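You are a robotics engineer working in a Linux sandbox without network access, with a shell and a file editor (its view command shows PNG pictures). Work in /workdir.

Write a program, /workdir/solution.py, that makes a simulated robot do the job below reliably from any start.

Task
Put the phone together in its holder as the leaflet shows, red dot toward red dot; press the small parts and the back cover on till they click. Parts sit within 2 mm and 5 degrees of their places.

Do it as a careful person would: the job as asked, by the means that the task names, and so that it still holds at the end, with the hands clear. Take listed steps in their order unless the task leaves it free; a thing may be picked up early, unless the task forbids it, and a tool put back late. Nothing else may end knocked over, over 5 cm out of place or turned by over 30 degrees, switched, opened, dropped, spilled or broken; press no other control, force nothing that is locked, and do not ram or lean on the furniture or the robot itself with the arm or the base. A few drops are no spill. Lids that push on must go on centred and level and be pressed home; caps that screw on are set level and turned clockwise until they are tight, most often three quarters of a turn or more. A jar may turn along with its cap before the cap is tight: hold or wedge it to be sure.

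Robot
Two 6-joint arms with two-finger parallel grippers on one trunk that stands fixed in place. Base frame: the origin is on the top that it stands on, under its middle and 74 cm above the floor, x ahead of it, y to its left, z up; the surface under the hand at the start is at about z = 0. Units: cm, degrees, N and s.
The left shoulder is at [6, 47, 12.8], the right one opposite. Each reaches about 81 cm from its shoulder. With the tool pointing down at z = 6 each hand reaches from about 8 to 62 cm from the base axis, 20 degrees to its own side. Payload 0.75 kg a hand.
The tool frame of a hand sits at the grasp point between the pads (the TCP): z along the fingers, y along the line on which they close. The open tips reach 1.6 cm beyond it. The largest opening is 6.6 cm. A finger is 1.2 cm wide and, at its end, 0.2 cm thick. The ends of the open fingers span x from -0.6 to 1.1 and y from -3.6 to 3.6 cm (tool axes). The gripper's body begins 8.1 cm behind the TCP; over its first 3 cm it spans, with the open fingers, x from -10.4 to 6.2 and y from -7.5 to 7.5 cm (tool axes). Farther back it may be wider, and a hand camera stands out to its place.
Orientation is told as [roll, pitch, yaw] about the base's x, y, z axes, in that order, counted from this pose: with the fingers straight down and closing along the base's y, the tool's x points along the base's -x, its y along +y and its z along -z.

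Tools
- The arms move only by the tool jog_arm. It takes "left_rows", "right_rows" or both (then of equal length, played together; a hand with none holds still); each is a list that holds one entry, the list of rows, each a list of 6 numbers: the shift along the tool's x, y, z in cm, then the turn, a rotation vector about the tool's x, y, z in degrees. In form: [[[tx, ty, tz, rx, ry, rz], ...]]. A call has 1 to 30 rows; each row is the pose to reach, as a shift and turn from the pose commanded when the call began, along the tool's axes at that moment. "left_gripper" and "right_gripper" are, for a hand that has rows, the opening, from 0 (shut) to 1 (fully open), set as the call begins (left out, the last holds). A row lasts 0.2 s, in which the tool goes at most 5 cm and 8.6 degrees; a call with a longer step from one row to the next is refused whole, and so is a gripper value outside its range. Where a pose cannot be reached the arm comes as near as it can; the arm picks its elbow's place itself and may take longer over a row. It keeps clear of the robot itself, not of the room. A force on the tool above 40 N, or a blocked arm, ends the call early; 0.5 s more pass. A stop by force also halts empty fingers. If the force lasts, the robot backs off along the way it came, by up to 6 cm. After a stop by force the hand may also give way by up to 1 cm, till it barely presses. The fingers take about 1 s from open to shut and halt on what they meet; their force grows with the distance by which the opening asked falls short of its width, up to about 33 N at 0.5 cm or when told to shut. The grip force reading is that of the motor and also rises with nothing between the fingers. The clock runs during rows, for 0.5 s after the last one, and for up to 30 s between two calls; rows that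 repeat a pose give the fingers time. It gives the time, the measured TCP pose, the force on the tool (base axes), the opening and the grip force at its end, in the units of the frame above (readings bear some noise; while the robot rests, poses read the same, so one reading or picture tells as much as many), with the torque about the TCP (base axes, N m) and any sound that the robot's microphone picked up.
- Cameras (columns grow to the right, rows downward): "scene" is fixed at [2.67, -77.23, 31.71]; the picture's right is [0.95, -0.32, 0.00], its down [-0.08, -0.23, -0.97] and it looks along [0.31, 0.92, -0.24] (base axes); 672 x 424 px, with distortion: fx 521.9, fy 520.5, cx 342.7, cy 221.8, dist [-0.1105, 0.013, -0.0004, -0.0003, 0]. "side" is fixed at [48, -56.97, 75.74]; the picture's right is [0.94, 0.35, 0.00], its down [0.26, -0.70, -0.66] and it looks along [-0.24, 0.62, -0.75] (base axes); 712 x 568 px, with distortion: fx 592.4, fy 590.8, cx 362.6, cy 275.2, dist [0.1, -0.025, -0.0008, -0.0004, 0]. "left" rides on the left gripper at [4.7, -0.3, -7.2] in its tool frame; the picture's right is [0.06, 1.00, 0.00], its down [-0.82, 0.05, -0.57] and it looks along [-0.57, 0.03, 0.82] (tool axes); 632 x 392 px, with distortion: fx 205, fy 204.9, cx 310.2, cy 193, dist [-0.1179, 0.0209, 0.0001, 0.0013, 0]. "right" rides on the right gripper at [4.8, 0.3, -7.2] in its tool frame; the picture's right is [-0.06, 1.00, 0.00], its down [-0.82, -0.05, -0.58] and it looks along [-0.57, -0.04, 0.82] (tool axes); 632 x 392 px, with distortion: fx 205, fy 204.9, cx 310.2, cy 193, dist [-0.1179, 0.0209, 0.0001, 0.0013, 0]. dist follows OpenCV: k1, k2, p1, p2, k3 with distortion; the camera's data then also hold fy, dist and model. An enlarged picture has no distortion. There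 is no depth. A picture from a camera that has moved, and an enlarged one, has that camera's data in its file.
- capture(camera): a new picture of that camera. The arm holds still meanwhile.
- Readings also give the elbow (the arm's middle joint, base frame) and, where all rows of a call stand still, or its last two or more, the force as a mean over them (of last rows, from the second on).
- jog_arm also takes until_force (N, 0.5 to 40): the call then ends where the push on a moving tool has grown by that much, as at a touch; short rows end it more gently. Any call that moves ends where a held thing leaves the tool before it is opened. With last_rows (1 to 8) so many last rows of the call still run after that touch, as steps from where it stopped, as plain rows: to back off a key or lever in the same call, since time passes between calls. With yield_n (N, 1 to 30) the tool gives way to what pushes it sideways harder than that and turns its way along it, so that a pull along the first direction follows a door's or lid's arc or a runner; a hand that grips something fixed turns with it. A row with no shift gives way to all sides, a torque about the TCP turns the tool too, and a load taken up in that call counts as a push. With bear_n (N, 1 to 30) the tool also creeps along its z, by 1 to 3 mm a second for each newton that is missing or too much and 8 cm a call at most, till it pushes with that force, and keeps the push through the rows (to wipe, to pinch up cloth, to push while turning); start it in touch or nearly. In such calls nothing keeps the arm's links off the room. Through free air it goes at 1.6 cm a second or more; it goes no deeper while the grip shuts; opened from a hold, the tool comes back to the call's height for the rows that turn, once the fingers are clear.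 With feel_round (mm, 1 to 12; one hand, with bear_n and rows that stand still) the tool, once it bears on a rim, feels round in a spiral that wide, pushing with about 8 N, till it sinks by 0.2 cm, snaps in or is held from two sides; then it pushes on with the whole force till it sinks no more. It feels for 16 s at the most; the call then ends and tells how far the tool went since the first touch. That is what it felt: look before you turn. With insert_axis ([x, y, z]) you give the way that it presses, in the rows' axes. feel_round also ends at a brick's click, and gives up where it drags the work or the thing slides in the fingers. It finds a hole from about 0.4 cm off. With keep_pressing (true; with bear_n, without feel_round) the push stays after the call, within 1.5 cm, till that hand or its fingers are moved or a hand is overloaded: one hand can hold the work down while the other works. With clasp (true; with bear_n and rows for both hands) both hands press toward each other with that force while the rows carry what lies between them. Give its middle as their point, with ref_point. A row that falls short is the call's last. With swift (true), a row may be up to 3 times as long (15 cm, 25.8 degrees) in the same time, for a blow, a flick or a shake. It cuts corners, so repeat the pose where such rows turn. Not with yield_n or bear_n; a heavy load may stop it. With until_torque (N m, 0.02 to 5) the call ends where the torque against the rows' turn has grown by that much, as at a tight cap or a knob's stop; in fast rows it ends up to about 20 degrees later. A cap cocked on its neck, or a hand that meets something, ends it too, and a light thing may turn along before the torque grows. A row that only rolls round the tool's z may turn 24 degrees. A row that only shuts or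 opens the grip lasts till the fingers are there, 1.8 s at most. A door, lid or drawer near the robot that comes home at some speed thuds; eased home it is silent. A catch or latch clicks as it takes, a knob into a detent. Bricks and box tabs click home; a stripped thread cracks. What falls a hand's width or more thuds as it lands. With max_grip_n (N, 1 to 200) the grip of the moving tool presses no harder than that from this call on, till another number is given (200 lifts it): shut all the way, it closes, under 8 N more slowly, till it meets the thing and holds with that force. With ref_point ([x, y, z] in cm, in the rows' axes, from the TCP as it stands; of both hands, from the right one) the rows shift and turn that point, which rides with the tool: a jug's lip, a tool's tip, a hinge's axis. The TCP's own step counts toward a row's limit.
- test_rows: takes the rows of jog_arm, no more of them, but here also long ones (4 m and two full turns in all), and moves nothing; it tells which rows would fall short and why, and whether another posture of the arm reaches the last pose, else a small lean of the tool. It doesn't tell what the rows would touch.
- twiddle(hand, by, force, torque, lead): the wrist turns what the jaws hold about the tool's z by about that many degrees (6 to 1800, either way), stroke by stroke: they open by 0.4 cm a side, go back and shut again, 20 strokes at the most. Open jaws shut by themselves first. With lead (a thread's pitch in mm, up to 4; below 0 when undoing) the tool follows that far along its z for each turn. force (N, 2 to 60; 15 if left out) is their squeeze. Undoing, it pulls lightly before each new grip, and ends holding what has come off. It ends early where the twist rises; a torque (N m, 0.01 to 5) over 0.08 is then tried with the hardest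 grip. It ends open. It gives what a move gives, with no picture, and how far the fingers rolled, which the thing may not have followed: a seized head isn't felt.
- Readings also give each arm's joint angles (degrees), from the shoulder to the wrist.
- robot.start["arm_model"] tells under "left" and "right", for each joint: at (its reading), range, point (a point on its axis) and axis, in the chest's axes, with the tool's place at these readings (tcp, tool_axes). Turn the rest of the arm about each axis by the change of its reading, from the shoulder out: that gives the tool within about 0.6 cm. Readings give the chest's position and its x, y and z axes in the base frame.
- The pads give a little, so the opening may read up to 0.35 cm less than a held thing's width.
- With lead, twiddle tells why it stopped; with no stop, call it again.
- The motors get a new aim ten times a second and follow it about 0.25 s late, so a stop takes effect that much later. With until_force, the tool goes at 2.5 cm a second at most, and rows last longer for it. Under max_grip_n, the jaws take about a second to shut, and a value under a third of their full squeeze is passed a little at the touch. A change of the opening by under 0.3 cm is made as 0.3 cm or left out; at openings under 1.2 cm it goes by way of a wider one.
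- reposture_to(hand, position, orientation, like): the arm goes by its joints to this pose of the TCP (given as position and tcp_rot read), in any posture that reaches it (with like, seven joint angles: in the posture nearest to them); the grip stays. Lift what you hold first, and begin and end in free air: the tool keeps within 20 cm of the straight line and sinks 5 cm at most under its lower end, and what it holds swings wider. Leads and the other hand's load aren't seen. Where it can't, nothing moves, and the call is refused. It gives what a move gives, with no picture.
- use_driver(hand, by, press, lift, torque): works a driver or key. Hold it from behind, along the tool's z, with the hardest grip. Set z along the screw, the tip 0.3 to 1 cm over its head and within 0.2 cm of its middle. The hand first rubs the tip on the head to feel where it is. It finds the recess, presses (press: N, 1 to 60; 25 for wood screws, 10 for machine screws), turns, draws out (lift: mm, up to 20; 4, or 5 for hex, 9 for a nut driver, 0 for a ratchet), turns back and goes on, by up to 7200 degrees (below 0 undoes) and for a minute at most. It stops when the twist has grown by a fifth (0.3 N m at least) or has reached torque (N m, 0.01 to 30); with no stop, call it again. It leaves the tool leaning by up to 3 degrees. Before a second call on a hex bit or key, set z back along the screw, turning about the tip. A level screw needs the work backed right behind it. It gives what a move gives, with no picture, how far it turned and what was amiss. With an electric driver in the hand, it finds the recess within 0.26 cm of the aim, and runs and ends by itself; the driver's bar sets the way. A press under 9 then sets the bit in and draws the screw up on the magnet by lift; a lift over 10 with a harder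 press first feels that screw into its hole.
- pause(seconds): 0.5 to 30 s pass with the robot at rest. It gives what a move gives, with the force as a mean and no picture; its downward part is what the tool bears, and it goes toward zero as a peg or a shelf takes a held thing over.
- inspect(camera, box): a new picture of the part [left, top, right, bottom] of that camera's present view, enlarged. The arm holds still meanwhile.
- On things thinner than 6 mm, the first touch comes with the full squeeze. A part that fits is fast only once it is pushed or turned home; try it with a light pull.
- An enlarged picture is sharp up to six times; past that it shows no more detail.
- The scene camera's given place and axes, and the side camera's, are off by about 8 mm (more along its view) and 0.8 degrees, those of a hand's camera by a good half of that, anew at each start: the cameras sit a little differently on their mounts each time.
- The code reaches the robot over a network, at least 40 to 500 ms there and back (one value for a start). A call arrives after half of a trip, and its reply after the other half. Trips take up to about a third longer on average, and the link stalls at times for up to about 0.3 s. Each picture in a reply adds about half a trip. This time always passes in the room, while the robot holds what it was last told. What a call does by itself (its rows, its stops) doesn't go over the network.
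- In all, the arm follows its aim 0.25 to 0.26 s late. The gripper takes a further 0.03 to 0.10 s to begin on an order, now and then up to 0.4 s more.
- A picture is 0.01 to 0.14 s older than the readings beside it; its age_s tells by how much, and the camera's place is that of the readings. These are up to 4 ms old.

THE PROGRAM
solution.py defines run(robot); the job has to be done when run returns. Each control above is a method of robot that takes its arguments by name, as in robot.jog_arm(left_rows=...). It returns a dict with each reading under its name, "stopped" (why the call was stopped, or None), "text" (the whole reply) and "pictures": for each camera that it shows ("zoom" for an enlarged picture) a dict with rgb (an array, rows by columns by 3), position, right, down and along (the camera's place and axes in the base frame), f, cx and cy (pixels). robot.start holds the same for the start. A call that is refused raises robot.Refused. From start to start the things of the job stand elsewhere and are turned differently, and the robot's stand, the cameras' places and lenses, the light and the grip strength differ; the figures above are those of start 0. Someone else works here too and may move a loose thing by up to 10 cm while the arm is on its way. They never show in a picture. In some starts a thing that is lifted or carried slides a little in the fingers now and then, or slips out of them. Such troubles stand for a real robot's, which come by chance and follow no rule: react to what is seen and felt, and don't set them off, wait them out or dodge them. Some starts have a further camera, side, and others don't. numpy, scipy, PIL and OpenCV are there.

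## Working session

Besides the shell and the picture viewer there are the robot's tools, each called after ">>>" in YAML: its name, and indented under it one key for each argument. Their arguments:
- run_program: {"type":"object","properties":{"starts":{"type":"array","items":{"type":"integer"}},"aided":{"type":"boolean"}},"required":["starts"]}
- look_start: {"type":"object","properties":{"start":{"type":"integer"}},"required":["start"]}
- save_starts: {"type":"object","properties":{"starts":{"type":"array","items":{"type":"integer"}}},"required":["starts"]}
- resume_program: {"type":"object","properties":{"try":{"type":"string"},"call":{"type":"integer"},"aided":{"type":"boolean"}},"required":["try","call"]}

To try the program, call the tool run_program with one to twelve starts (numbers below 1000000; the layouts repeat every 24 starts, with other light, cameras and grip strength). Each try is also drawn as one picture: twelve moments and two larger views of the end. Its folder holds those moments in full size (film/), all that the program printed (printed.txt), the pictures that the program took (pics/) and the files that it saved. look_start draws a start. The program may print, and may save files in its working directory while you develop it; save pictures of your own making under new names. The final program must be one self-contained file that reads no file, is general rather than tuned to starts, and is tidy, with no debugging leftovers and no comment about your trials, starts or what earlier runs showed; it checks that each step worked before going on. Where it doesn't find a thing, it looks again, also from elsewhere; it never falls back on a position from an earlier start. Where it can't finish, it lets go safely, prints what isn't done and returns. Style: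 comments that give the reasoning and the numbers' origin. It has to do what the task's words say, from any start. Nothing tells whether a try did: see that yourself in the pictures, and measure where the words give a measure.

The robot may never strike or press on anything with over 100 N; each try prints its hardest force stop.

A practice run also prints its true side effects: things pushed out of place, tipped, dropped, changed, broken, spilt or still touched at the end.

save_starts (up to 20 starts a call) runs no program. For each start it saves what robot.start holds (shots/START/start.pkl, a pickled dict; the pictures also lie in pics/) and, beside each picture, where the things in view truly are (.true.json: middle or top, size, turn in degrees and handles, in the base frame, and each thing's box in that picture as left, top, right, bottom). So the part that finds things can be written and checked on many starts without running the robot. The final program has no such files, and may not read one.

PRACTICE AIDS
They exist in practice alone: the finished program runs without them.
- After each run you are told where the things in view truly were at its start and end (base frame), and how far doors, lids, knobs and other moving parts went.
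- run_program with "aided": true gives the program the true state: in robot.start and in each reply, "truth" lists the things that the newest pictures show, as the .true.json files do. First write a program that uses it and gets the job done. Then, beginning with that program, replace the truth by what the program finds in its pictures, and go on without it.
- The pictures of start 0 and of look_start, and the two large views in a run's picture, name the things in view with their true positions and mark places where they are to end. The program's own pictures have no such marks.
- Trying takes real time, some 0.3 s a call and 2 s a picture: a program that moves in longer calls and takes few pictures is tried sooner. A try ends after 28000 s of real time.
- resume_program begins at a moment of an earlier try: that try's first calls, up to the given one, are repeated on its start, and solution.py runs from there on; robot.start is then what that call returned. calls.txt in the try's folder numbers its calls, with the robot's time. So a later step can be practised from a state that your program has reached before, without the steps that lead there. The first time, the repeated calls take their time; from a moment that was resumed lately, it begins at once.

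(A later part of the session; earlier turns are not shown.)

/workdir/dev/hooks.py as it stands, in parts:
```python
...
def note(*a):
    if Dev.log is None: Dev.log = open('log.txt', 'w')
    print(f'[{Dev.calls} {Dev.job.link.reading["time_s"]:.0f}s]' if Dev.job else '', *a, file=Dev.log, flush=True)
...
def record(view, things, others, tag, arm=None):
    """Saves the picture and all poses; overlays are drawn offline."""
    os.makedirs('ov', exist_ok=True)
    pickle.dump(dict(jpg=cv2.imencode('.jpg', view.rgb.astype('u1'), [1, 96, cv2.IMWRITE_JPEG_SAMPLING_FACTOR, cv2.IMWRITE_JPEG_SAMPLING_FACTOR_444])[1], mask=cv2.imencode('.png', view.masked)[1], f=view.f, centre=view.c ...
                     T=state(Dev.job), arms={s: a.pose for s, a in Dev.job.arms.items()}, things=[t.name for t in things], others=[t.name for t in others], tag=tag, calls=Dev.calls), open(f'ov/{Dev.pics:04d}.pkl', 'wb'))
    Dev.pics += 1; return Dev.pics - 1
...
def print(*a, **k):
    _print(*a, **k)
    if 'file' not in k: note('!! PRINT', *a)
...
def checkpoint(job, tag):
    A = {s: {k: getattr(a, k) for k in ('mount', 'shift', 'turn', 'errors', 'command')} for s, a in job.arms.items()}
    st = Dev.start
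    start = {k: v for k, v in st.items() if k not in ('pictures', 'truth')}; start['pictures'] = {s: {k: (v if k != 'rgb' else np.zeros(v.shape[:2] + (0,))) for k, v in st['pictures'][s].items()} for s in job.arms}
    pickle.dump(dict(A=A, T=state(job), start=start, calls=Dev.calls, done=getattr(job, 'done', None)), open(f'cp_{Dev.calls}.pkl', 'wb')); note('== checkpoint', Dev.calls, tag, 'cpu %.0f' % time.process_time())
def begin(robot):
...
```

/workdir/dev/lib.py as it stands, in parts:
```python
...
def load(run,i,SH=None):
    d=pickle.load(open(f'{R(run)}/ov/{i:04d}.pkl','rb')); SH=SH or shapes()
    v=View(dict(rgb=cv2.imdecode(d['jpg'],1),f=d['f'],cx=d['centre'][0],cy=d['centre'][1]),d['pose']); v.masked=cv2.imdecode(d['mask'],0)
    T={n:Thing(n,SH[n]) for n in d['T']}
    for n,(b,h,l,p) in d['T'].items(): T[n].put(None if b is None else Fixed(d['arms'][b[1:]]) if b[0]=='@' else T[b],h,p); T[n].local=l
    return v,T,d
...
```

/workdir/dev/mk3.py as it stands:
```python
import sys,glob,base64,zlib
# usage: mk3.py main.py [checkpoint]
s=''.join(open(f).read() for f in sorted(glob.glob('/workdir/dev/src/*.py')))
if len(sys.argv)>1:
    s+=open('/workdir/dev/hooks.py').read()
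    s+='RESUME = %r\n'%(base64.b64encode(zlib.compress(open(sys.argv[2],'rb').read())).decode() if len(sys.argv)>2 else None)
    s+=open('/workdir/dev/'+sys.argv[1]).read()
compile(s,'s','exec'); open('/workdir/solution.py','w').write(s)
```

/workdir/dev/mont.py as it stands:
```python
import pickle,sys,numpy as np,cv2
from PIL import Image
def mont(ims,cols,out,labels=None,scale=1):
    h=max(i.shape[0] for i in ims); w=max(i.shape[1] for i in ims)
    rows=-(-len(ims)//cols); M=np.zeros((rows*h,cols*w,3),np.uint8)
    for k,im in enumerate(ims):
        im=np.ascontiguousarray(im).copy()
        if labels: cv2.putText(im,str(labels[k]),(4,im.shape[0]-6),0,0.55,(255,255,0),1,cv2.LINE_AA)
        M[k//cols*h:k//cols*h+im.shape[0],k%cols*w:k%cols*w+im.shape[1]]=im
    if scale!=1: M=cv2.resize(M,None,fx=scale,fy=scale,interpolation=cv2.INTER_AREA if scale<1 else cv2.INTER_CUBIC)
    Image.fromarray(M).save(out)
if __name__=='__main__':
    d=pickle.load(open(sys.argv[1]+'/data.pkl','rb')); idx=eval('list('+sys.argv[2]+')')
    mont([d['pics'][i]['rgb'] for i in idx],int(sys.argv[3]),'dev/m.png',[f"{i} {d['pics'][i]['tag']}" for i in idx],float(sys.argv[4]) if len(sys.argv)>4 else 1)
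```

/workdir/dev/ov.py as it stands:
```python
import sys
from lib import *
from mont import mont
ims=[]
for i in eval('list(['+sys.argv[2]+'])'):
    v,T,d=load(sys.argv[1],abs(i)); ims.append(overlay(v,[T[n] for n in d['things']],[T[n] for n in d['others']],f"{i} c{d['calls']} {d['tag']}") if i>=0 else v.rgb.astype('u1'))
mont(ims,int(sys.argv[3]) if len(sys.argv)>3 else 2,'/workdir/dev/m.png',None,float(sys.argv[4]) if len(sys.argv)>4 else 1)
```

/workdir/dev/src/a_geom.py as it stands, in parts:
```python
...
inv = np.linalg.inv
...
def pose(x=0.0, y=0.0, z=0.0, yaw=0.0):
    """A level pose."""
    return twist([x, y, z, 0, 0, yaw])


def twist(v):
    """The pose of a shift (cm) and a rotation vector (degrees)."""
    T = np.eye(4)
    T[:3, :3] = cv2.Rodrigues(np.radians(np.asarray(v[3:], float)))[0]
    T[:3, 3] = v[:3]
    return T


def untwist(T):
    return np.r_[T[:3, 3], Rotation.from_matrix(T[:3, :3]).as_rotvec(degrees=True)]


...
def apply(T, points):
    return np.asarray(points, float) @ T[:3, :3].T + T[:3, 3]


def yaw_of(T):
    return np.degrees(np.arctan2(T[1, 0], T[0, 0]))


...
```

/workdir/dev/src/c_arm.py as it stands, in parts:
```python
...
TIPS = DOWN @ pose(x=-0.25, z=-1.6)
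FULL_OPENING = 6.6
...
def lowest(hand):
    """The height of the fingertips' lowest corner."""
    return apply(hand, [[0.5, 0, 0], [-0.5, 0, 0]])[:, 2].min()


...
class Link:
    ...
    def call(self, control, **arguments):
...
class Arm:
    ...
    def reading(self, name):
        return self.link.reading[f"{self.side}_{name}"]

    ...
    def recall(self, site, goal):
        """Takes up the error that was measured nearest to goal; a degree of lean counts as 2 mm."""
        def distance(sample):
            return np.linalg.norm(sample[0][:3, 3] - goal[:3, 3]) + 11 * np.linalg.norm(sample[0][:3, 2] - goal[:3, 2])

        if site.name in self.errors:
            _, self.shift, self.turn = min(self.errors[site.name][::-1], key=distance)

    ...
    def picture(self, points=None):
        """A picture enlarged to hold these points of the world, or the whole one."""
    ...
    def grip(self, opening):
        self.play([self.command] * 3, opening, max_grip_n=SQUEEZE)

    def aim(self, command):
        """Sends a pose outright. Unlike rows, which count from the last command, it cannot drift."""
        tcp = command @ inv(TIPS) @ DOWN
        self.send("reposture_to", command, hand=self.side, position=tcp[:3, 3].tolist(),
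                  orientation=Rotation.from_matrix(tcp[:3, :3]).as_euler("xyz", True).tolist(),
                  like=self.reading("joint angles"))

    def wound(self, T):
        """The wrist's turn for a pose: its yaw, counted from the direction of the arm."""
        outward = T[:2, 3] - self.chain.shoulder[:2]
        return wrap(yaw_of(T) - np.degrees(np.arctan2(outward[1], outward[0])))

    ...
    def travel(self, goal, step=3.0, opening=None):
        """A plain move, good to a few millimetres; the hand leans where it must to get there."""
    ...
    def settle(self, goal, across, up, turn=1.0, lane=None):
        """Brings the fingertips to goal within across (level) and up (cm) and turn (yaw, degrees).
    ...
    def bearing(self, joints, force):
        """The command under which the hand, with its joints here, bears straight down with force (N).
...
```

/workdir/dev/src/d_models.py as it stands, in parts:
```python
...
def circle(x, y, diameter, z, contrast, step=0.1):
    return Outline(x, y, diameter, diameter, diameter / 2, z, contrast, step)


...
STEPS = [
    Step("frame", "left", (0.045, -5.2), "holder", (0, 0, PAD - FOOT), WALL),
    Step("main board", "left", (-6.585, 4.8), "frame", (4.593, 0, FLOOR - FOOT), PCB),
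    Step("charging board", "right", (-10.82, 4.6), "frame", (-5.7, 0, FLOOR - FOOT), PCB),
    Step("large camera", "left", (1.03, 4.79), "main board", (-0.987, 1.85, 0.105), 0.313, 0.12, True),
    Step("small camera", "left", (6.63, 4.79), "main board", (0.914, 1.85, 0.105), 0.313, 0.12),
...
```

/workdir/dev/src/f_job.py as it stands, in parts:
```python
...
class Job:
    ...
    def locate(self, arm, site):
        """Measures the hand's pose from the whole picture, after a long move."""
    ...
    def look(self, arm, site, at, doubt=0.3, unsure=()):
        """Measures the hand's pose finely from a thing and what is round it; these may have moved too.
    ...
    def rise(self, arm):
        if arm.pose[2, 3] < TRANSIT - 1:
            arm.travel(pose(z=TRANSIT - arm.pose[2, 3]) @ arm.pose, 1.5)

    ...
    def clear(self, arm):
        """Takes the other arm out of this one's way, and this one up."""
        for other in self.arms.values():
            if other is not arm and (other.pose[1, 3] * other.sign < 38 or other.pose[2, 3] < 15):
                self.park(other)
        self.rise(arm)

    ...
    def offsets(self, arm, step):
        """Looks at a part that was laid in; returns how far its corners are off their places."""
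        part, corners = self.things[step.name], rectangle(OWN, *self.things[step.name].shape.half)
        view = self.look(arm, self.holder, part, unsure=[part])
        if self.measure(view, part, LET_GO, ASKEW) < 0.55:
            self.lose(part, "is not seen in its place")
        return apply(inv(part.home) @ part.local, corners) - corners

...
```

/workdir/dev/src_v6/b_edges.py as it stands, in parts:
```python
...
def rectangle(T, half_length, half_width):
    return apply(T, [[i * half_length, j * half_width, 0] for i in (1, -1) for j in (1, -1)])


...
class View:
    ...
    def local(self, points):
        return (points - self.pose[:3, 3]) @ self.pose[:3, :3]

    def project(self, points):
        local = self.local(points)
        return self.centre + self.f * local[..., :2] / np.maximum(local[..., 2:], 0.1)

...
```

View /workdir/dev/leaf.png

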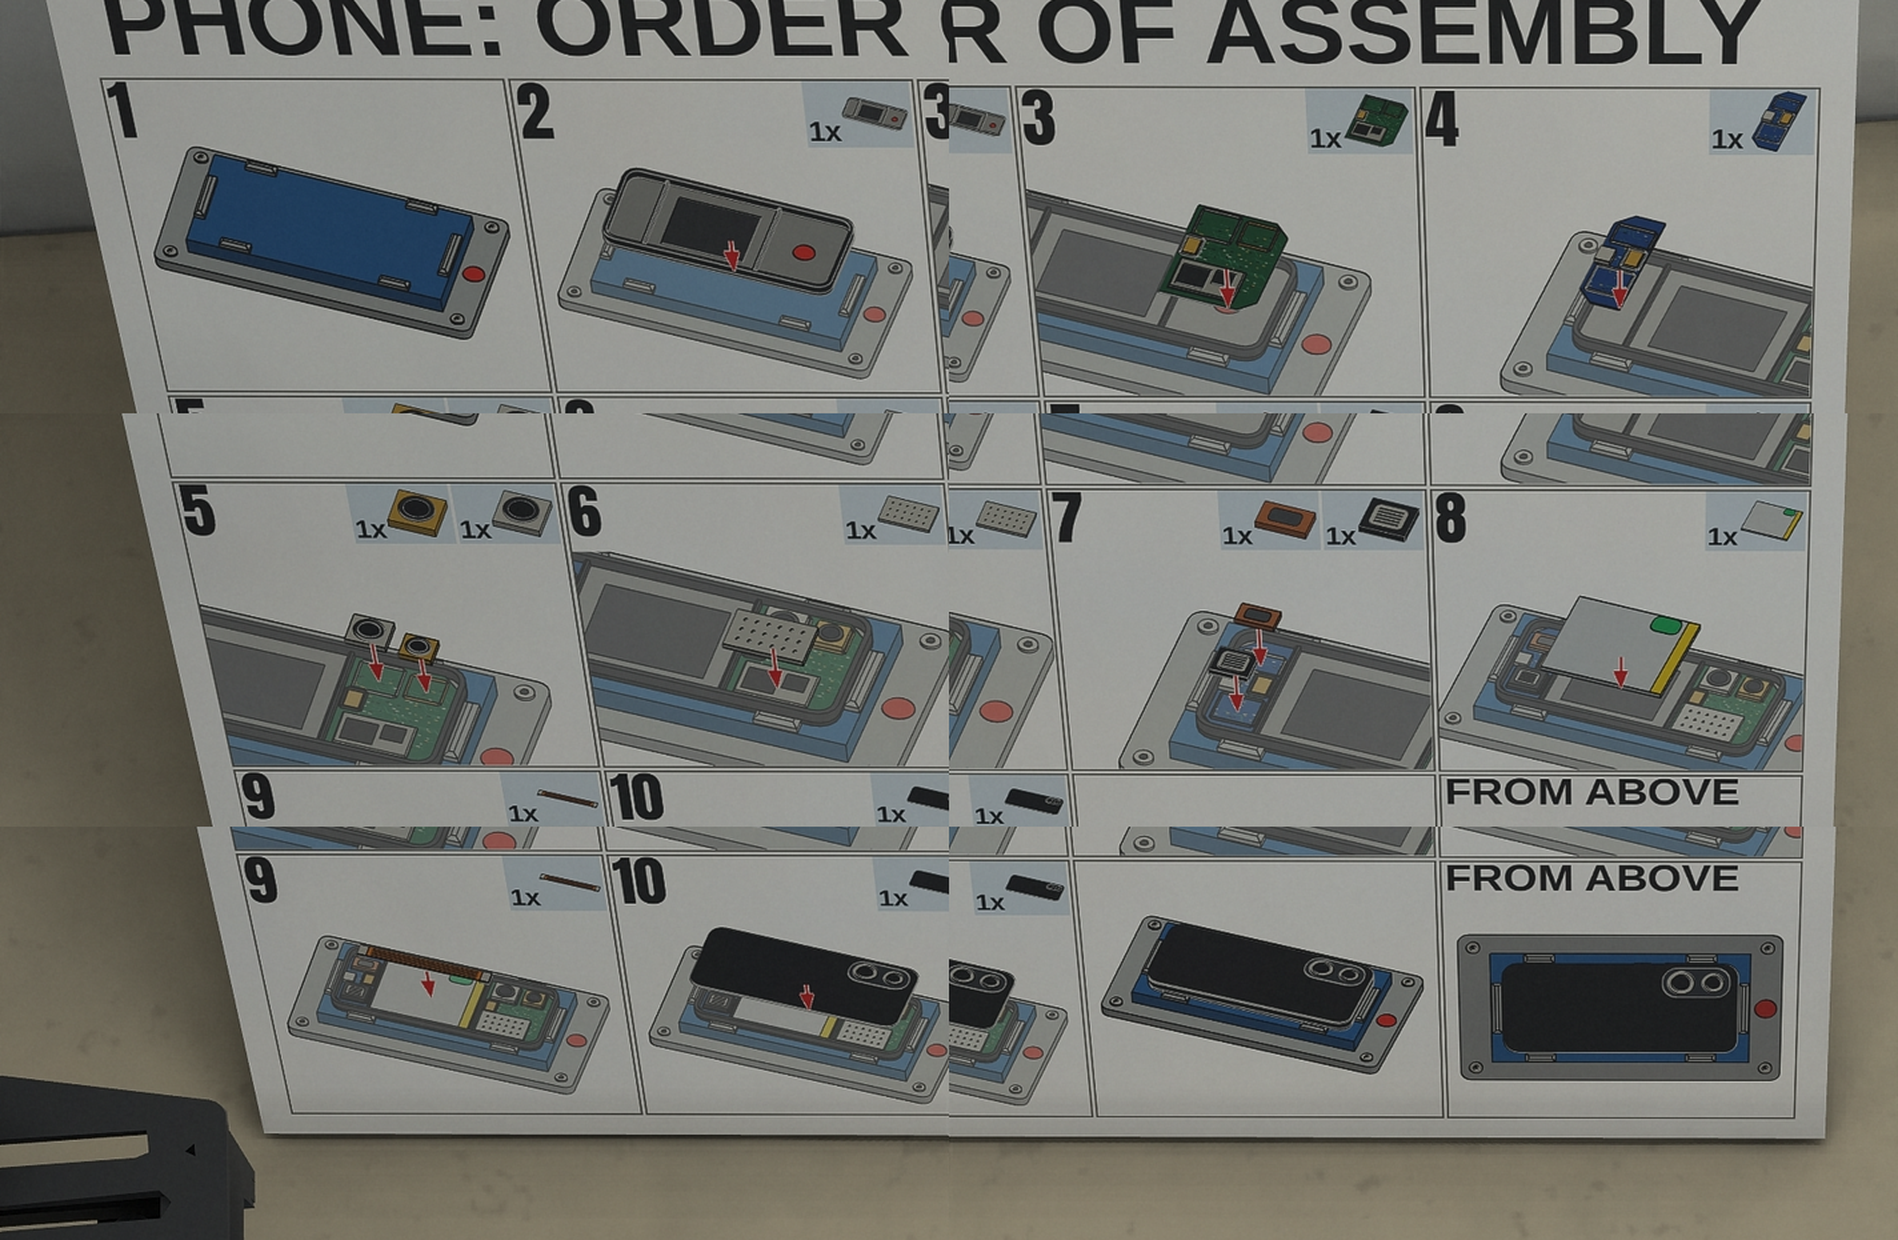

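```bash
cd /workdir/runs; grep -l swift */solution.py; for r in $(ls | awk -F_ '$1>=64 && $1<=88'); do echo "== $r $(wc -l < $r/calls.txt)"; done | tr '\n' ' '; echo; for r in $(grep -l swift */solution.py | cut -d/ -f1); do echo "#### $r"; awk '/^RESUME/{f=1;next} f' $r/solution.py | cut -c1-260; done | head -120
```

```text
036_start0/solution.py
071_start0/solution.py
== 064_start0 1118 == 065_start0 1228 == 066_start0 1145 == 067_start0 1173 == 068_start0 1218 == 069_start0 915 == 070_start0 1096 == 071_start0 1155 == 072_start0 1135 == 073_start0 1105 == 074_start0 808 == 075_start0 690 == 076_start0 1258 == 077_start0 1266 == 078_start0 242 == 079_start0 300 == 080_start0 282 == 081_start0 854 == 082_start0 125 == 082_start1 178 == 082_start2 132 == 082_start3 107 == 082_start4 153 == 082_start5 194 == 083_start0 430 == 084_start0 22 == 085_start0 437 == 086_start0 135 == 087_start0 364 == 088_start0 469 
#### 036_start0
def run(robot):
    job=begin(robot); a=job.arms['right']; a.reposture(pose(28,-42,22)); job.arms['left'].reposture(pose(28,42,22))
    G=pose(28.9,3.4,5,66); a.travel(pose(z=2)@G); a.reposture(pose(z=2)@G); a.travel(G)
    q0=a.joints; sag,band=a.friction(a.chain.forward(q0)[1]); out={}
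    C=a.chain.forward(q0+sag)[0]
    a.play([C]*3)
    def rec(tag):
        job.link.call('pause',seconds=2.0); q=a.joints
        out.setdefault(tag,[]).append((q,a.chain.forward(q),a.reading('contact_force'),a.reading('torque'),job.link.reading['time_s']))
    def step(tag,rows,**k):
        job.link.call('jog_arm',right_rows=[rows],**k); rec(tag)
    Z=[0,0,0,0,0,0]
    for k in range(8): step('still',[Z])
    for k in range(10): step('back',[[0,.2,0,0,0,0],Z,Z])
    for k in range(10): a.reposture(pose(x=0.1)@C); a.reposture(C); rec('repost')
    for k in range(10): step('force',[[0,.2,0,0,0,0],Z,Z],until_force=40)
    a.reposture(C)
    for k in range(10): step('swift',[[0,.2,0,0,0,0],Z,Z],swift=True)
    a.reposture(C)
    for k in range(10): step('yield',[[0,.2,0,0,0,0],Z,Z],yield_n=30)
    pickle.dump((out,a.chain.solve(C,q0)),open('rec.pkl','wb'))
#### 071_start0
def run(robot):
    job=begin(robot); h=job.holder; part=job.things['connector strip']; step=STEPS[9]; F=job.things['frame'].pose
    a,b=job.arms['right'],job.arms['left']
    for x,run_up in ((3.3,1.0),(0,1.0),(-4.0,1.0),(3.8,1.0),(0,2.5)):
        hand=job.hand_on(a,step,(x,0,0.025),0,0)
        a.travel(pose(z=3)@part.pose@hand,2); a.aim(a.command); job.locate(a,h); a.travel(pose(z=1.2)@part.pose@hand,1); job.look(a,h,part)
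        goal=part.pose@hand; a.grip(0,max_grip_n=15); a.settle(pose(z=0.5)@goal,0.1,0.15); a.settle(pose(z=0.15)@goal,0.07,0.08,lane=0.1)
        if not run_up: a.push(np.arange(4,34,3))
        else:
            joints=a.joints; share=-np.degrees(a.chain.forward(joints)[1][2])/100/STIFFNESS
            down=a.chain.forward(a.lead(joints,22*share))[0]
            if run_up>0.1: a.travel(pose(z=run_up)@goal,1)
            st=a.play([down]*3,swift=True)
            low=apply(inv(F)@a.pose,[[.6,0,0],[-.6,0,0]]); note('  fast',x,run_up,low[low[:,2].argmin()].round(3),a.reading('contact_force'),st)
            a.play([a.chain.forward(a.lead(joints,s*22*share))[0] for s in (.6,.3,0)])
        a.travel(pose(z=2)@goal,0.7); a.grip(FULL_OPENING); job.measure([job.look(a,h,part)],part,LET_GO)
        if job.link.clicks: break
    checkpoint(job,'end')
```

```bash
cd /workdir/dev; cat > r2.py <<'E'
def run(robot):
    job=begin(robot); h=job.holder; part=job.things['connector strip']; step=STEPS[9]; F=job.things['frame'].pose
    a,b=job.arms['right'],job.arms['left']
    job.offsets(a,step); job.rise(a)
    goals={}
    for arm,x in ((a,4.06),(b,-4.06)):
        up=min((pose(x,0,0.04,flip) for flip in (0,180)),key=lambda T:abs(arm.wound(part.pose@T)))
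        hand=up@twist([0,0,0,0,-38,0])@pose(0.5)
        hand=pose(z=0.04-lowest(hand))@hand
        goal=part.pose@hand; note('goal',goal[:3,3],goal[:3,2])
        back=pose(0,arm.sign*0,0)
        arm.recall(h,goal); arm.travel(pose(y=arm.sign*2,z=4)@goal,2,FULL_OPENING); arm.aim(arm.command); job.locate(arm,h)
        arm.travel(pose(z=1.2)@goal,1); job.look(arm,h,part)
        goal=part.pose@hand; arm.grip(0); arm.settle(pose(z=0.5)@goal,0.1,0.15); job.look(arm,h,part,0.12)
        goal=part.pose@hand; arm.settle(pose(z=0.15)@goal,0.07,0.08,lane=0.1); goals[arm.side]=goal
    checkpoint(job,'both')
    J={arm:arm.joints for arm in (a,b)}
    def both(fa,fb,n=3):
        rows={}
        for arm,f in ((a,fa),(b,fb)):
            T=arm.bearing(J[arm],f); rows[arm.side+'_rows']=[[untwist(inv(arm.command@inv(TIPS))@T@inv(TIPS)).tolist()]*n]; arm.command=T
        r=job.link.call('jog_arm',**rows)
        note('both',fa,fb,r['stopped'],r.get('heard'),*[(apply(inv(F)@arm.pose,[[-.5,0,0]])[0].round(2),arm.reading('contact_force')) for arm in (a,b)])
        return r
    for f in (2,4,7,10,13,16,20,24,28,32):
        r=both(f,f,5)
        if f in (4,16,32):
            job.link.call('inspect',camera='side',box=[200,200,500,440]) if 'side' in robot.start.get('pictures',{}) else None
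            job.look(a,h,part,0.1)
        if job.link.clicked or r['stopped']: break
    for f in (15,5,0): both(f,f)
    for arm in (a,b): arm.travel(pose(z=1.7)@goals[arm.side],0.7); arm.grip(FULL_OPENING)
    job.offsets(a,step)
E
python3 mk3.py r2.py ../runs/090_start1/cp_777.pkl
```

```text
(no output)
```

>>> resume_program:
  try: "090_start1"
  call: 777

```text
start 1: the program ran to its end; ended at 1125 s after 73 calls; force stops 0; side effects: none; picture: runs/091_start1/film.png
truly, at the start (base frame, cm): phone frame middle [19.6, 24.6, 1.8], turned -57.0 degrees; main board middle [24.4, 35.6, 1.5], turned -57.0 degrees; charging board middle [40.3, -18.6, 1.6], turned -101.0 degrees; phone battery middle [26.7, -35.9, 1.6], turned -101.0 degrees; large camera middle [28.6, 29.2, 1.6], turned -57.0 degrees; small camera middle [31.6, 24.5, 1.6], turned -57.0 degrees; loudspeaker middle [36.9, -23.5, 1.6], turned -101.0 degrees; vibration motor middle [41.7, -24.4, 1.6], turned -101.0 degrees; board shield middle [39.7, -34.8, 1.4], turned -101.0 degrees; connector strip middle [35.0, -33.9, 1.3], turned -101.0 degrees; back cover middle [29.2, -22.3, 1.5], turned -101.0 degrees; blue parts board middle [24.0, 27.4, 0.7], turned -57.0 degrees; blue parts board middle [33.8, -28.4, 0.7], turned -101.0 degrees; leaflet middle [61.9, -7.0, 13.3], turned -86.0 degrees
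truly, at the end (base frame, cm): phone frame middle [28.9, -1.5, 2.4], turned -90.0 degrees; main board middle [28.8, -6.1, 2.4], turned -90.0 degrees; charging board middle [28.8, 4.2, 2.4], turned -90.0 degrees; phone battery middle [28.9, -0.4, 2.5], turned -90.0 degrees; large camera middle [30.7, -5.1, 2.6], turned -90.0 degrees; small camera middle [30.7, -7.0, 2.6], turned -90.0 degrees; loudspeaker middle [27.4, 4.1, 2.5], turned -91.0 degrees; vibration motor middle [30.4, 4.1, 2.5], turned -90.0 degrees; board shield middle [27.2, -5.8, 2.5], turned -89.0 degrees; connector strip middle [29.1, -0.4, 2.7], turned -91.0 degrees; back cover middle [29.0, -22.3, 1.5], turned -100.0 degrees; blue parts board middle [33.5, -28.4, 0.7], turned -100.0 degrees; blue parts board middle [23.9, 27.4, 0.7], turned -57.0 degrees; leaflet middle [61.9, -7.0, 13.3], turned -86.0 degrees
```

```bash
cd /workdir/runs/091_start1; cut -c1-260 log.txt | grep -v trace
```

```text
[778 1005s]   look right holder 0 share 0.85 shift [0.15 0.67 0.01] turn [ 1.9   0.74 -0.05] z 4.15 | fram 0.80 [-1 -3  0] | main 0.65 [ 0 -4  0] | char 0.58 [ 3 -4  0] | conn 0.00 [0 0 0]
[778 1005s]   measure connector strip in frame 1 share 0.98 off [ 0.   -0.01  0.   -0.06  0.11 -0.04] local [-1.09  0.29  0.78]
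[778 1005s]   OFFSETS connector strip share 0.98 off [ 0.   -0.01  0.   -0.06  0.11 -0.04]
[779 1007s] goal [29.66 -3.63  3.18] [ 0.01 -0.62  0.79]
[783 1011s]   locate right holder True 2 share 0.43 shift [0.8  0.38 0.2 ] turn [ 1.39  0.17 -1.3 ]
[786 1015s]   look right holder 3 share 0.86 shift [0.85 0.3  0.14] turn [ 1.03 -0.01 -1.39] z 4.26 | fram 0.79 [-2 -3  0] | main 0.44 [ 0 -2  2] | char 0.41 [ 2 -4  1] | conn 0.98 [-3 -1  0]
[787 1020s]   grip (0,) {} 0.0 16.4
[790 1023s]   settle True 3 calls [0.1  0.15] {} z 3.67 miss [0.04 0.   0.08] [-0.2 -0.   0.2] F [0.2, 0.4, 0.6]
[792 1024s]   look right holder 4 share 0.86 shift [0.86 0.26 0.14] turn [ 1.04  0.01 -1.36] z 3.75 | fram 0.95 [-1 -1 -3] | main 0.50 [ 1 -1  4] | char 0.00 [0 1 0] | conn 0.95 [ 0 -1  1]
[803 1051s]   settle True 11 calls [0.07 0.08] {'lane': 0.1} z 3.33 miss [-0.03  0.02  0.04] [ 0.3 -0.3 -0.1] F [-0.5, -0.2, 1.2]
[803 1051s] goal [29.55  3.7   3.19] [-0.01  0.61  0.79]
[807 1058s]   locate left holder True 5 share 0.74 shift [0.46 0.41 0.16] turn [-1.18 -0.94  0.64]
[810 1062s]   look left holder 6 share 0.88 shift [0.4  0.42 0.15] turn [-0.82 -1.34  0.89] z 4.40 | fram 0.91 [ 4 -4  1] | main 0.21 [-1 -1  1] | char 0.67 [ 2 -3  0] | conn 0.98 [ 2 -1 -1]
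[811 1067s]   grip (0,) {} 0.0 25.8
[814 1070s]   settle True 3 calls [0.1  0.15] {} z 3.67 miss [ 0.06 -0.04  0.06] [ 0.3 -0.1 -0.3] F [0.9, 0.0, -0.1]
[816 1071s]   look left holder 7 share 0.86 shift [0.42 0.47 0.12] turn [-0.83 -1.26  0.92] z 3.69 | fram 0.92 [ 0 -1  3] | main 0.00 [0 0 0] | char 0.72 [ 3 -2 -3] | conn 0.58 [-2 -3  5]
[825 1090s]   settle True 9 calls [0.07 0.08] {'lane': 0.1} z 3.33 miss [-0.06 -0.02  0.02] [-0.7  0.1  0.7] F [-0.7, 0.5, 1.7]
[825 1090s] == checkpoint 825 both cpu 3
[826 1092s] both 2 2 None None (array([2.98, 0.16, 0.85]), [0.4, 0.5, 2.3]) (array([-5.25,  0.15,  0.89]), [0.9, -0.7, 0.5])
[827 1094s] both 4 4 None None (array([2.99, 0.15, 0.79]), [0.9, 1.1, 3.2]) (array([-5.2 ,  0.04,  0.77]), [1.2, -1.2, 2.0])
[829 1095s]   look right holder 8 share 0.67 shift [0.9  0.26 0.17] turn [ 1.1   0.04 -1.41] z 3.16 | fram 0.25 [ 0 -1  4] | main 0.40 [-2 -3  3] | char 0.00 [ 0 -1  0] | conn 0.73 [  5   0 -10]
[830 1097s] both 7 7 None None (array([3.02, 0.17, 0.77]), [0.5, 0.0, 7.2]) (array([-5.22,  0.02,  0.69]), [0.0, -1.0, 7.8])
[831 1098s] both 10 10 None None (array([3.01, 0.17, 0.76]), [1.8, 1.2, 11.1]) (array([-5.21,  0.02,  0.69]), [2.3, -1.3, 8.4])
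[832 1100s] both 13 13 None None (array([3.02, 0.15, 0.76]), [1.4, 0.9, 13.2]) (array([-5.22,  0.02,  0.68]), [0.6, -0.3, 10.3])
[833 1102s] both 16 16 None None (array([3.03, 0.16, 0.75]), [-0.1, 0.8, 15.0]) (array([-5.23,  0.02,  0.67]), [-0.1, 0.2, 14.1])
[835 1103s]   look right holder 9 share 0.67 shift [0.92 0.24 0.15] turn [ 1.15  0.07 -1.44] z 3.10 | fram 0.27 [0 0 3] | main 0.18 [-1 -1  4] | char 0.00 [0 0 0] | conn 0.60 [  8   2 -12]
[836 1105s] both 20 20 None None (array([3.06, 0.18, 0.72]), [0.5, 2.0, 17.6]) (array([-5.21,  0.03,  0.65]), [0.6, -1.4, 19.3])
[837 1107s] both 24 24 None None (array([3.04, 0.18, 0.73]), [0.9, 1.7, 22.4]) (array([-5.24,  0.03,  0.65]), [0.3, -0.1, 21.6])
[838 1108s] both 28 28 None None (array([3.04, 0.16, 0.72]), [1.1, 2.0, 26.3]) (array([-5.25,  0.04,  0.64]), [0.9, -2.9, 25.2])
[839 1110s] both 32 32 None None (array([3.03, 0.17, 0.71]), [0.6, 1.8, 28.9]) (array([-5.25,  0.04,  0.64]), [0.7, -1.8, 27.8])
[841 1111s]   look right holder 10 share 0.67 shift [0.92 0.24 0.15] turn [ 1.22  0.09 -1.45] z 3.08 | fram 0.33 [0 0 2] | main 0.17 [-1 -1  4] | char 0.00 [0 0 0] | conn 0.60 [  8   2 -13]
[842 1113s] both 15 15 None None (array([3.04, 0.17, 0.74]), [0.3, -0.3, 16.8]) (array([-5.27,  0.02,  0.68]), [1.4, 0.5, 15.0])
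[843 1114s] both 5 5 None None (array([3.04, 0.17, 0.76]), [0.8, 1.7, 7.1]) (array([-5.26, -0.  ,  0.69]), [0.0, -1.0, 5.3])
[844 1115s] both 0 0 None None (array([3.03, 0.17, 0.82]), [0.5, 1.5, 0.5]) (array([-5.2 ,  0.05,  0.74]), [0.7, -1.0, 0.0])
[846 1119s]   grip (6.6,) {} 6.6 0.1
[848 1123s]   grip (6.6,) {} 6.6 0.1
[850 1124s]   look right holder 11 share 0.85 shift [0.81 0.33 0.2 ] turn [ 1.09  0.02 -1.37] z 5.11 | fram 0.83 [-2 -3  0] | main 0.52 [ 3 -2  3] | char 0.56 [ 2 -5  1] | conn 0.60 [  8   2 -13]
[850 1124s]   measure connector strip in frame 12 share 0.97 off [-0.04 -0.05 -0.   -0.01  0.08 -0.73] local [-1.14  0.24  0.78]
[850 1124s]   OFFSETS connector strip share 0.97 off [-0.04 -0.05 -0.   -0.01  0.08 -0.73]
```

```bash
cd /workdir/dev; python3 ov.py 91 "-4,-8,-10,-7,-12,-1" 2 1.4
```

```text
(no output)
```

View /workdir/dev/m.png

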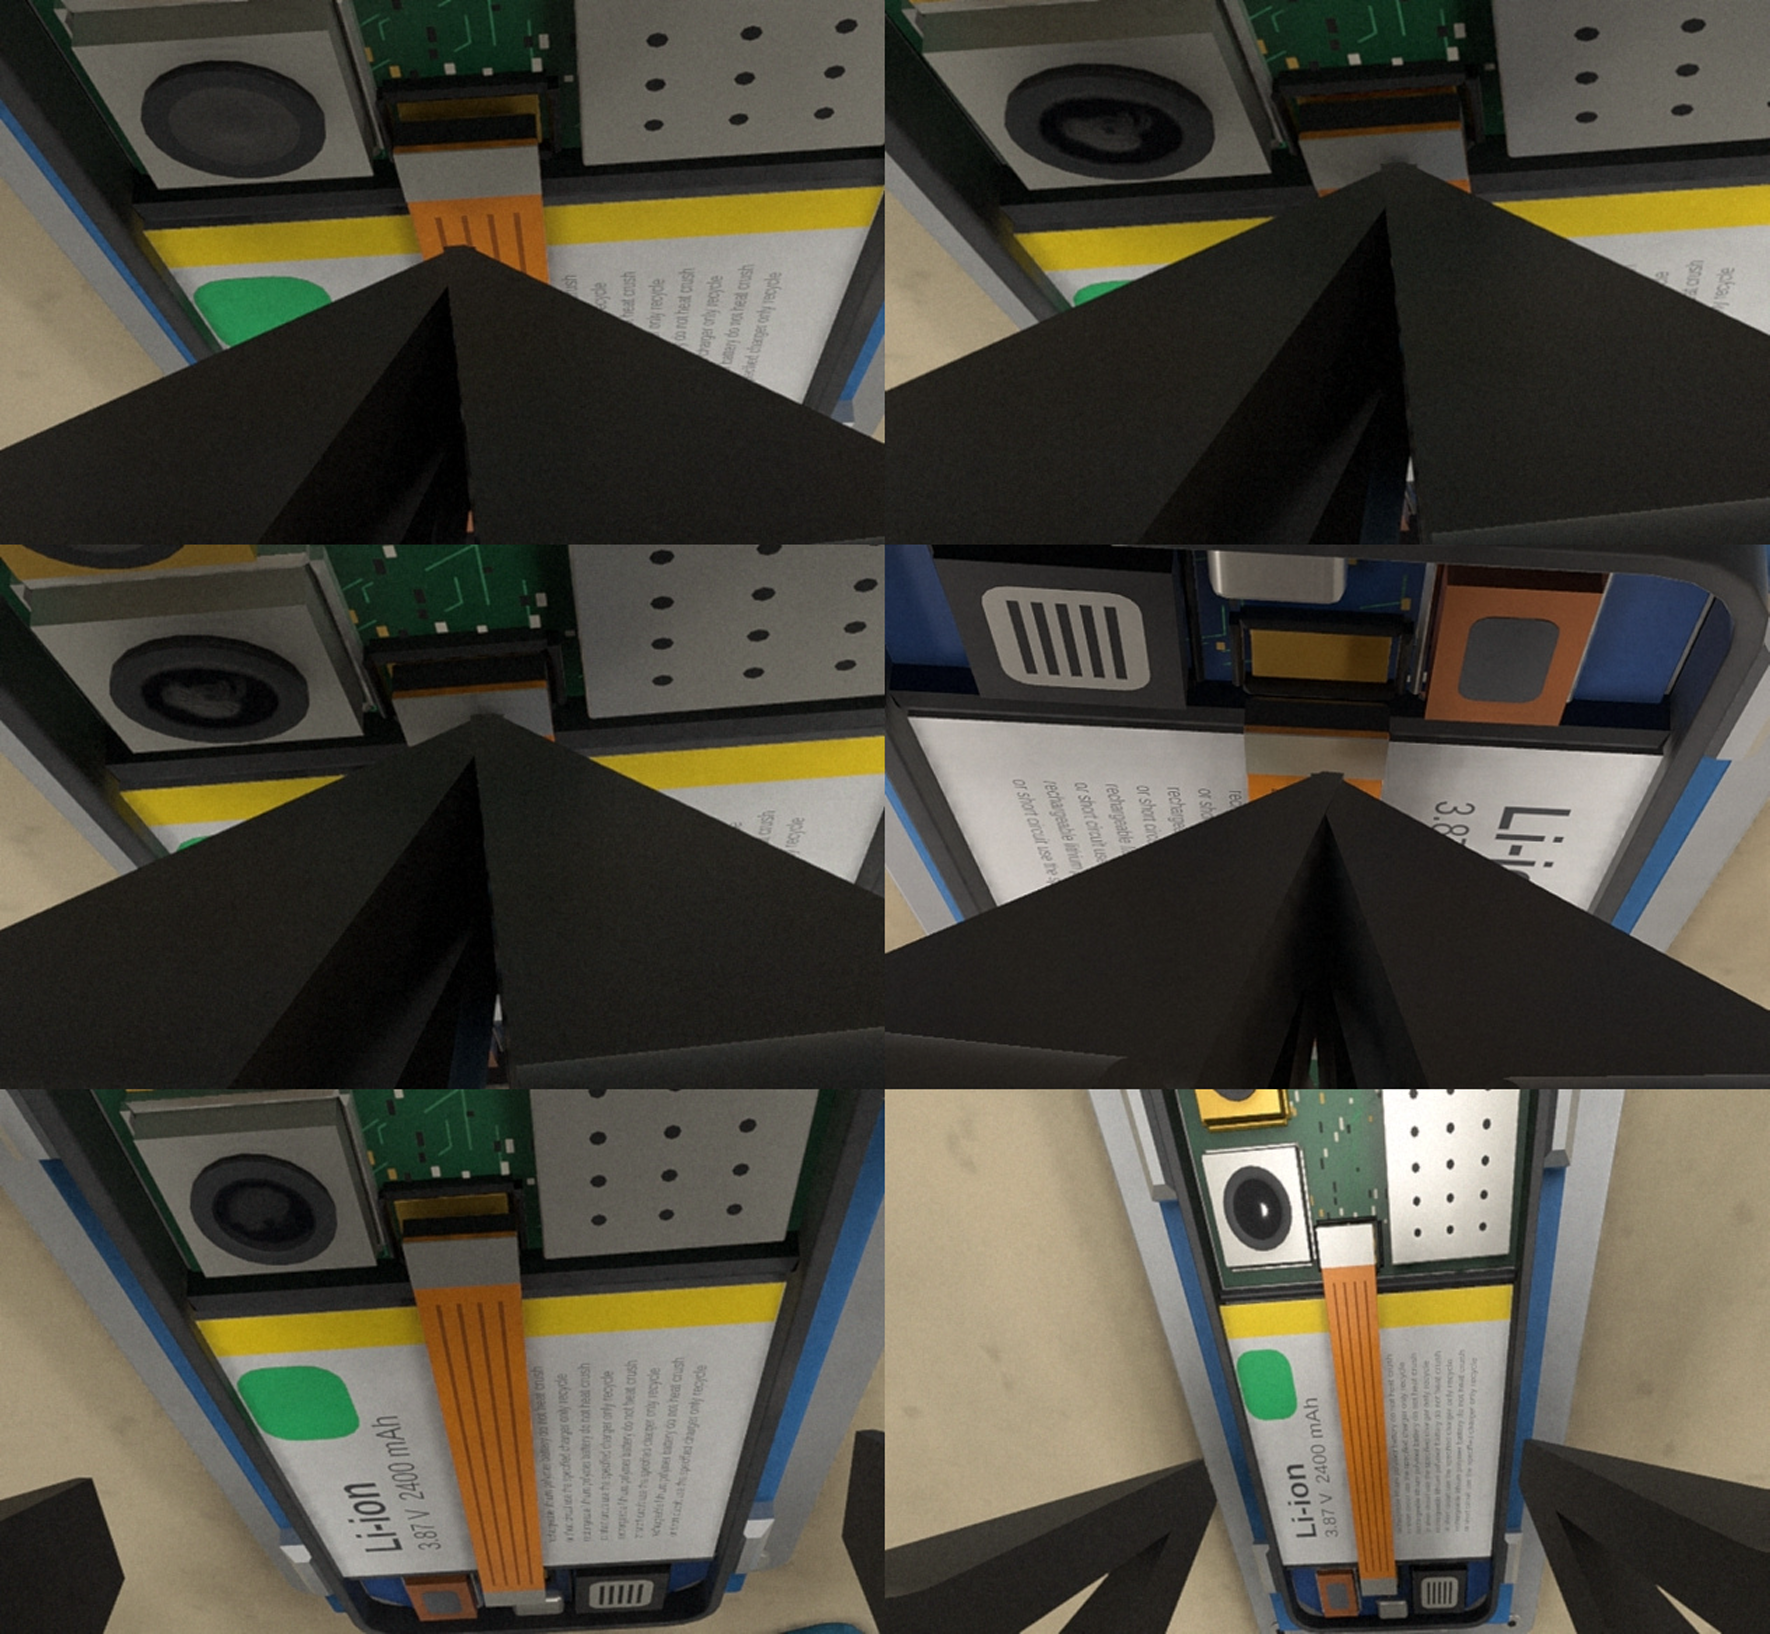

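```bash
cd /workdir/dev; cat > c4.py <<'E'
from lib import *
from mont import mont
ims=[]
for i,end in ((3,1),(4,1),(6,-1),(7,-1),(8,1),(10,1)):
    v,T,d=load(91,i); s=T['connector strip']; F=T['frame'].pose
    c=v.project(apply(F,[[-1.093+end*4.06,0.295,0.5]]))[0]
    w=1.1*v.f/v.local(apply(F,[[-1.093+end*4.06,0.295,0.5]]))[0,2]
    k=320/w; M=np.array([[k,0,320-k*c[0]],[0,k,240-k*c[1]]])
    im=cv2.warpAffine((255*(v.rgb/255)**0.55).astype('u1'),M,(640,480),flags=cv2.INTER_CUBIC)
    def rect(T,a,b,col):
        p=v.project(rectangle(T,a,b))[[0,1,3,2]]@M[:,:2].T+M[:,2]
        for q in p: cv2.circle(im,(int(q[0]),int(q[1])),3,col,-1)
    B=T['main board' if end>0 else 'charging board'].pose
    rect(B@pose(*((-1.63,.296,.135) if end>0 else (.545,.295,.13))),.303,.505,(255,0,0))
    S=F@pose(-1.093,0.295,0.78)
    rect(S@pose(end*4.06,0,.038),.307,.505,(0,255,0)); rect(S@pose(end*4.06,0,-.27),.307,.505,(0,128,255))
    cv2.putText(im,str(i),(5,20),0,.7,(255,255,0),2); ims.append(im)
    print(i,apply(inv(F),v.pose[:3,3]))
mont(ims,2,'/workdir/dev/m.png',None,1)
E
python3 c4.py
```

```text
3 [11.157 -0.568  6.47 ]
4 [10.913 -0.364  5.891]
6 [-14.426   0.138   7.163]
7 [-14.209   0.34    6.394]
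8 [10.951 -0.656  5.289]
10 [10.993 -0.628  5.194]
```

View /workdir/dev/m.png

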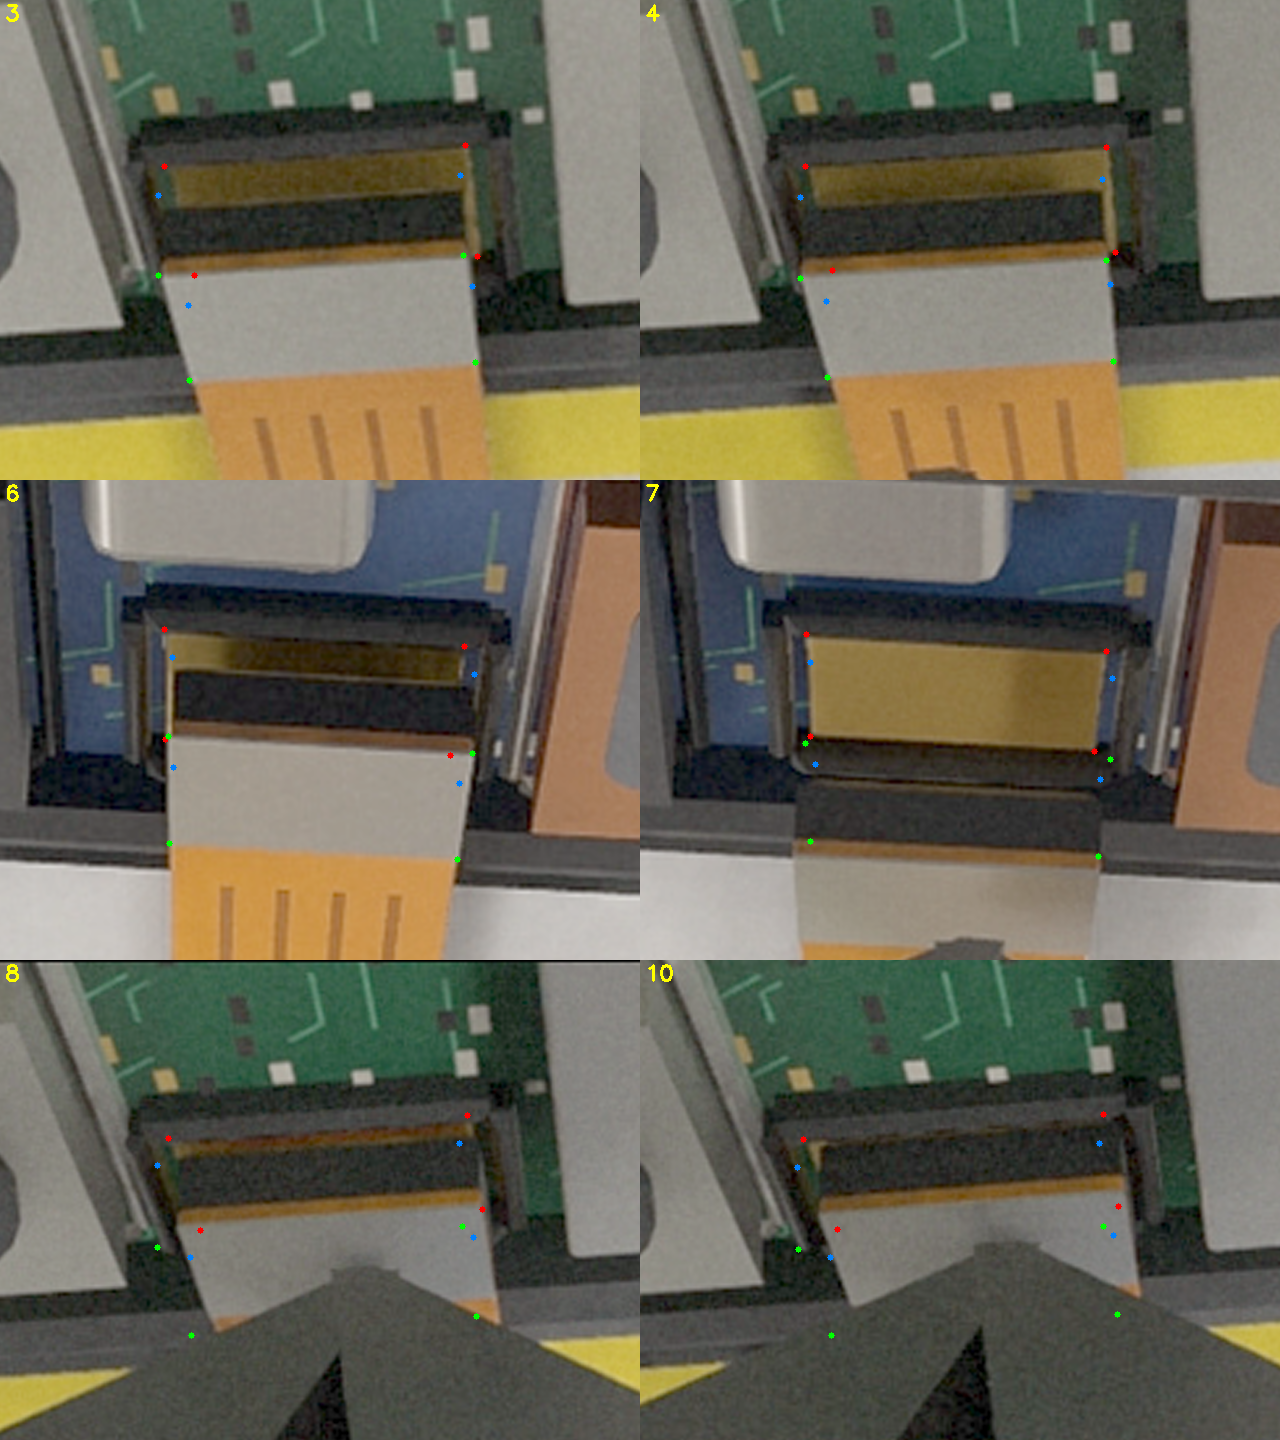

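```bash
cd /workdir/dev; cat > r2.py <<'E'
def run(robot):
    job=begin(robot); a=job.arms['left']; B=job.things['left']; part=job.things['main board']
    job.clear(a); a.grip(FULL_OPENING)
    spot=pose(-1.63,0.296,0.13)
    note('yaw',yaw_of(part.pose),part.pose[:3,3])
    for yaw,lean,z,ahead in ((0,0,3.5,3),(0,30,2.0,1.5),(0,55,1.3,2.5),(90,0,3.5,3),(90,30,2,1.5),(90,55,1.3,2.5)):
        goal=part.pose@spot@pose(yaw=yaw)@pose(ahead,0,z)@twist([0,0,0,0,-lean,0])
        try:
            a.travel(pose(z=3)@goal); a.aim(a.command); job.locate(a,B); a.travel(goal,1); job.look(a,B,part)
            v=a.picture(rectangle(part.pose@spot,.5,.5)); note('PIC',yaw,lean,record(v,[part],[],'close'),apply(inv(part.pose@spot),v.pose[:3,3]))
            job.rise(a)
        except Trouble as t: note('T',t)
E
python3 mk3.py r2.py ../runs/090_start1/cp_124.pkl
```

```text
(no output)
```

>>> resume_program:
  try: "090_start1"
  call: 124

```text
start 1: the program ran to its end; ended at 238 s after 31 calls; force stops 0; side effects: none; picture: runs/092_start1/film.png
truly, at the start (base frame, cm): phone frame middle [19.6, 24.6, 1.8], turned -57.0 degrees; main board middle [24.4, 35.6, 1.5], turned -57.0 degrees; charging board middle [40.3, -18.6, 1.6], turned -101.0 degrees; phone battery middle [26.7, -35.9, 1.6], turned -101.0 degrees; large camera middle [28.6, 29.2, 1.6], turned -57.0 degrees; small camera middle [31.6, 24.5, 1.6], turned -57.0 degrees; loudspeaker middle [36.9, -23.5, 1.6], turned -101.0 degrees; vibration motor middle [41.7, -24.4, 1.6], turned -101.0 degrees; board shield middle [39.7, -34.8, 1.4], turned -101.0 degrees; connector strip middle [35.0, -33.9, 1.3], turned -101.0 degrees; back cover middle [29.2, -22.3, 1.5], turned -101.0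 degrees; blue parts board middle [24.0, 27.4, 0.7], turned -57.0 degrees; blue parts board middle [33.8, -28.4, 0.7], turned -101.0 degrees; leaflet middle [61.9, -7.0, 13.3], turned -86.0 degrees
truly, at the end (base frame, cm): phone frame middle [28.9, -1.5, 2.4], turned -90.0 degrees; main board middle [24.4, 35.6, 1.5], turned -57.0 degrees; charging board middle [40.3, -18.6, 1.6], turned -101.0 degrees; phone battery middle [26.7, -35.9, 1.6], turned -101.0 degrees; large camera middle [28.6, 29.2, 1.6], turned -57.0 degrees; small camera middle [31.6, 24.5, 1.6], turned -57.0 degrees; loudspeaker middle [36.9, -23.5, 1.6], turned -101.0 degrees; vibration motor middle [41.7, -24.4, 1.6], turned -101.0 degrees; board shield middle [39.7, -34.8, 1.4], turned -101.0 degrees; connector strip middle [35.0, -33.9, 1.3], turned -101.0 degrees; back cover middle [29.2, -22.3, 1.5], turned -101.0 degrees; blue parts board middle [24.0, 27.4, 0.7], turned -57.0 degrees; blue parts board middle [33.8, -28.4, 0.7], turned -101.0 degrees
```

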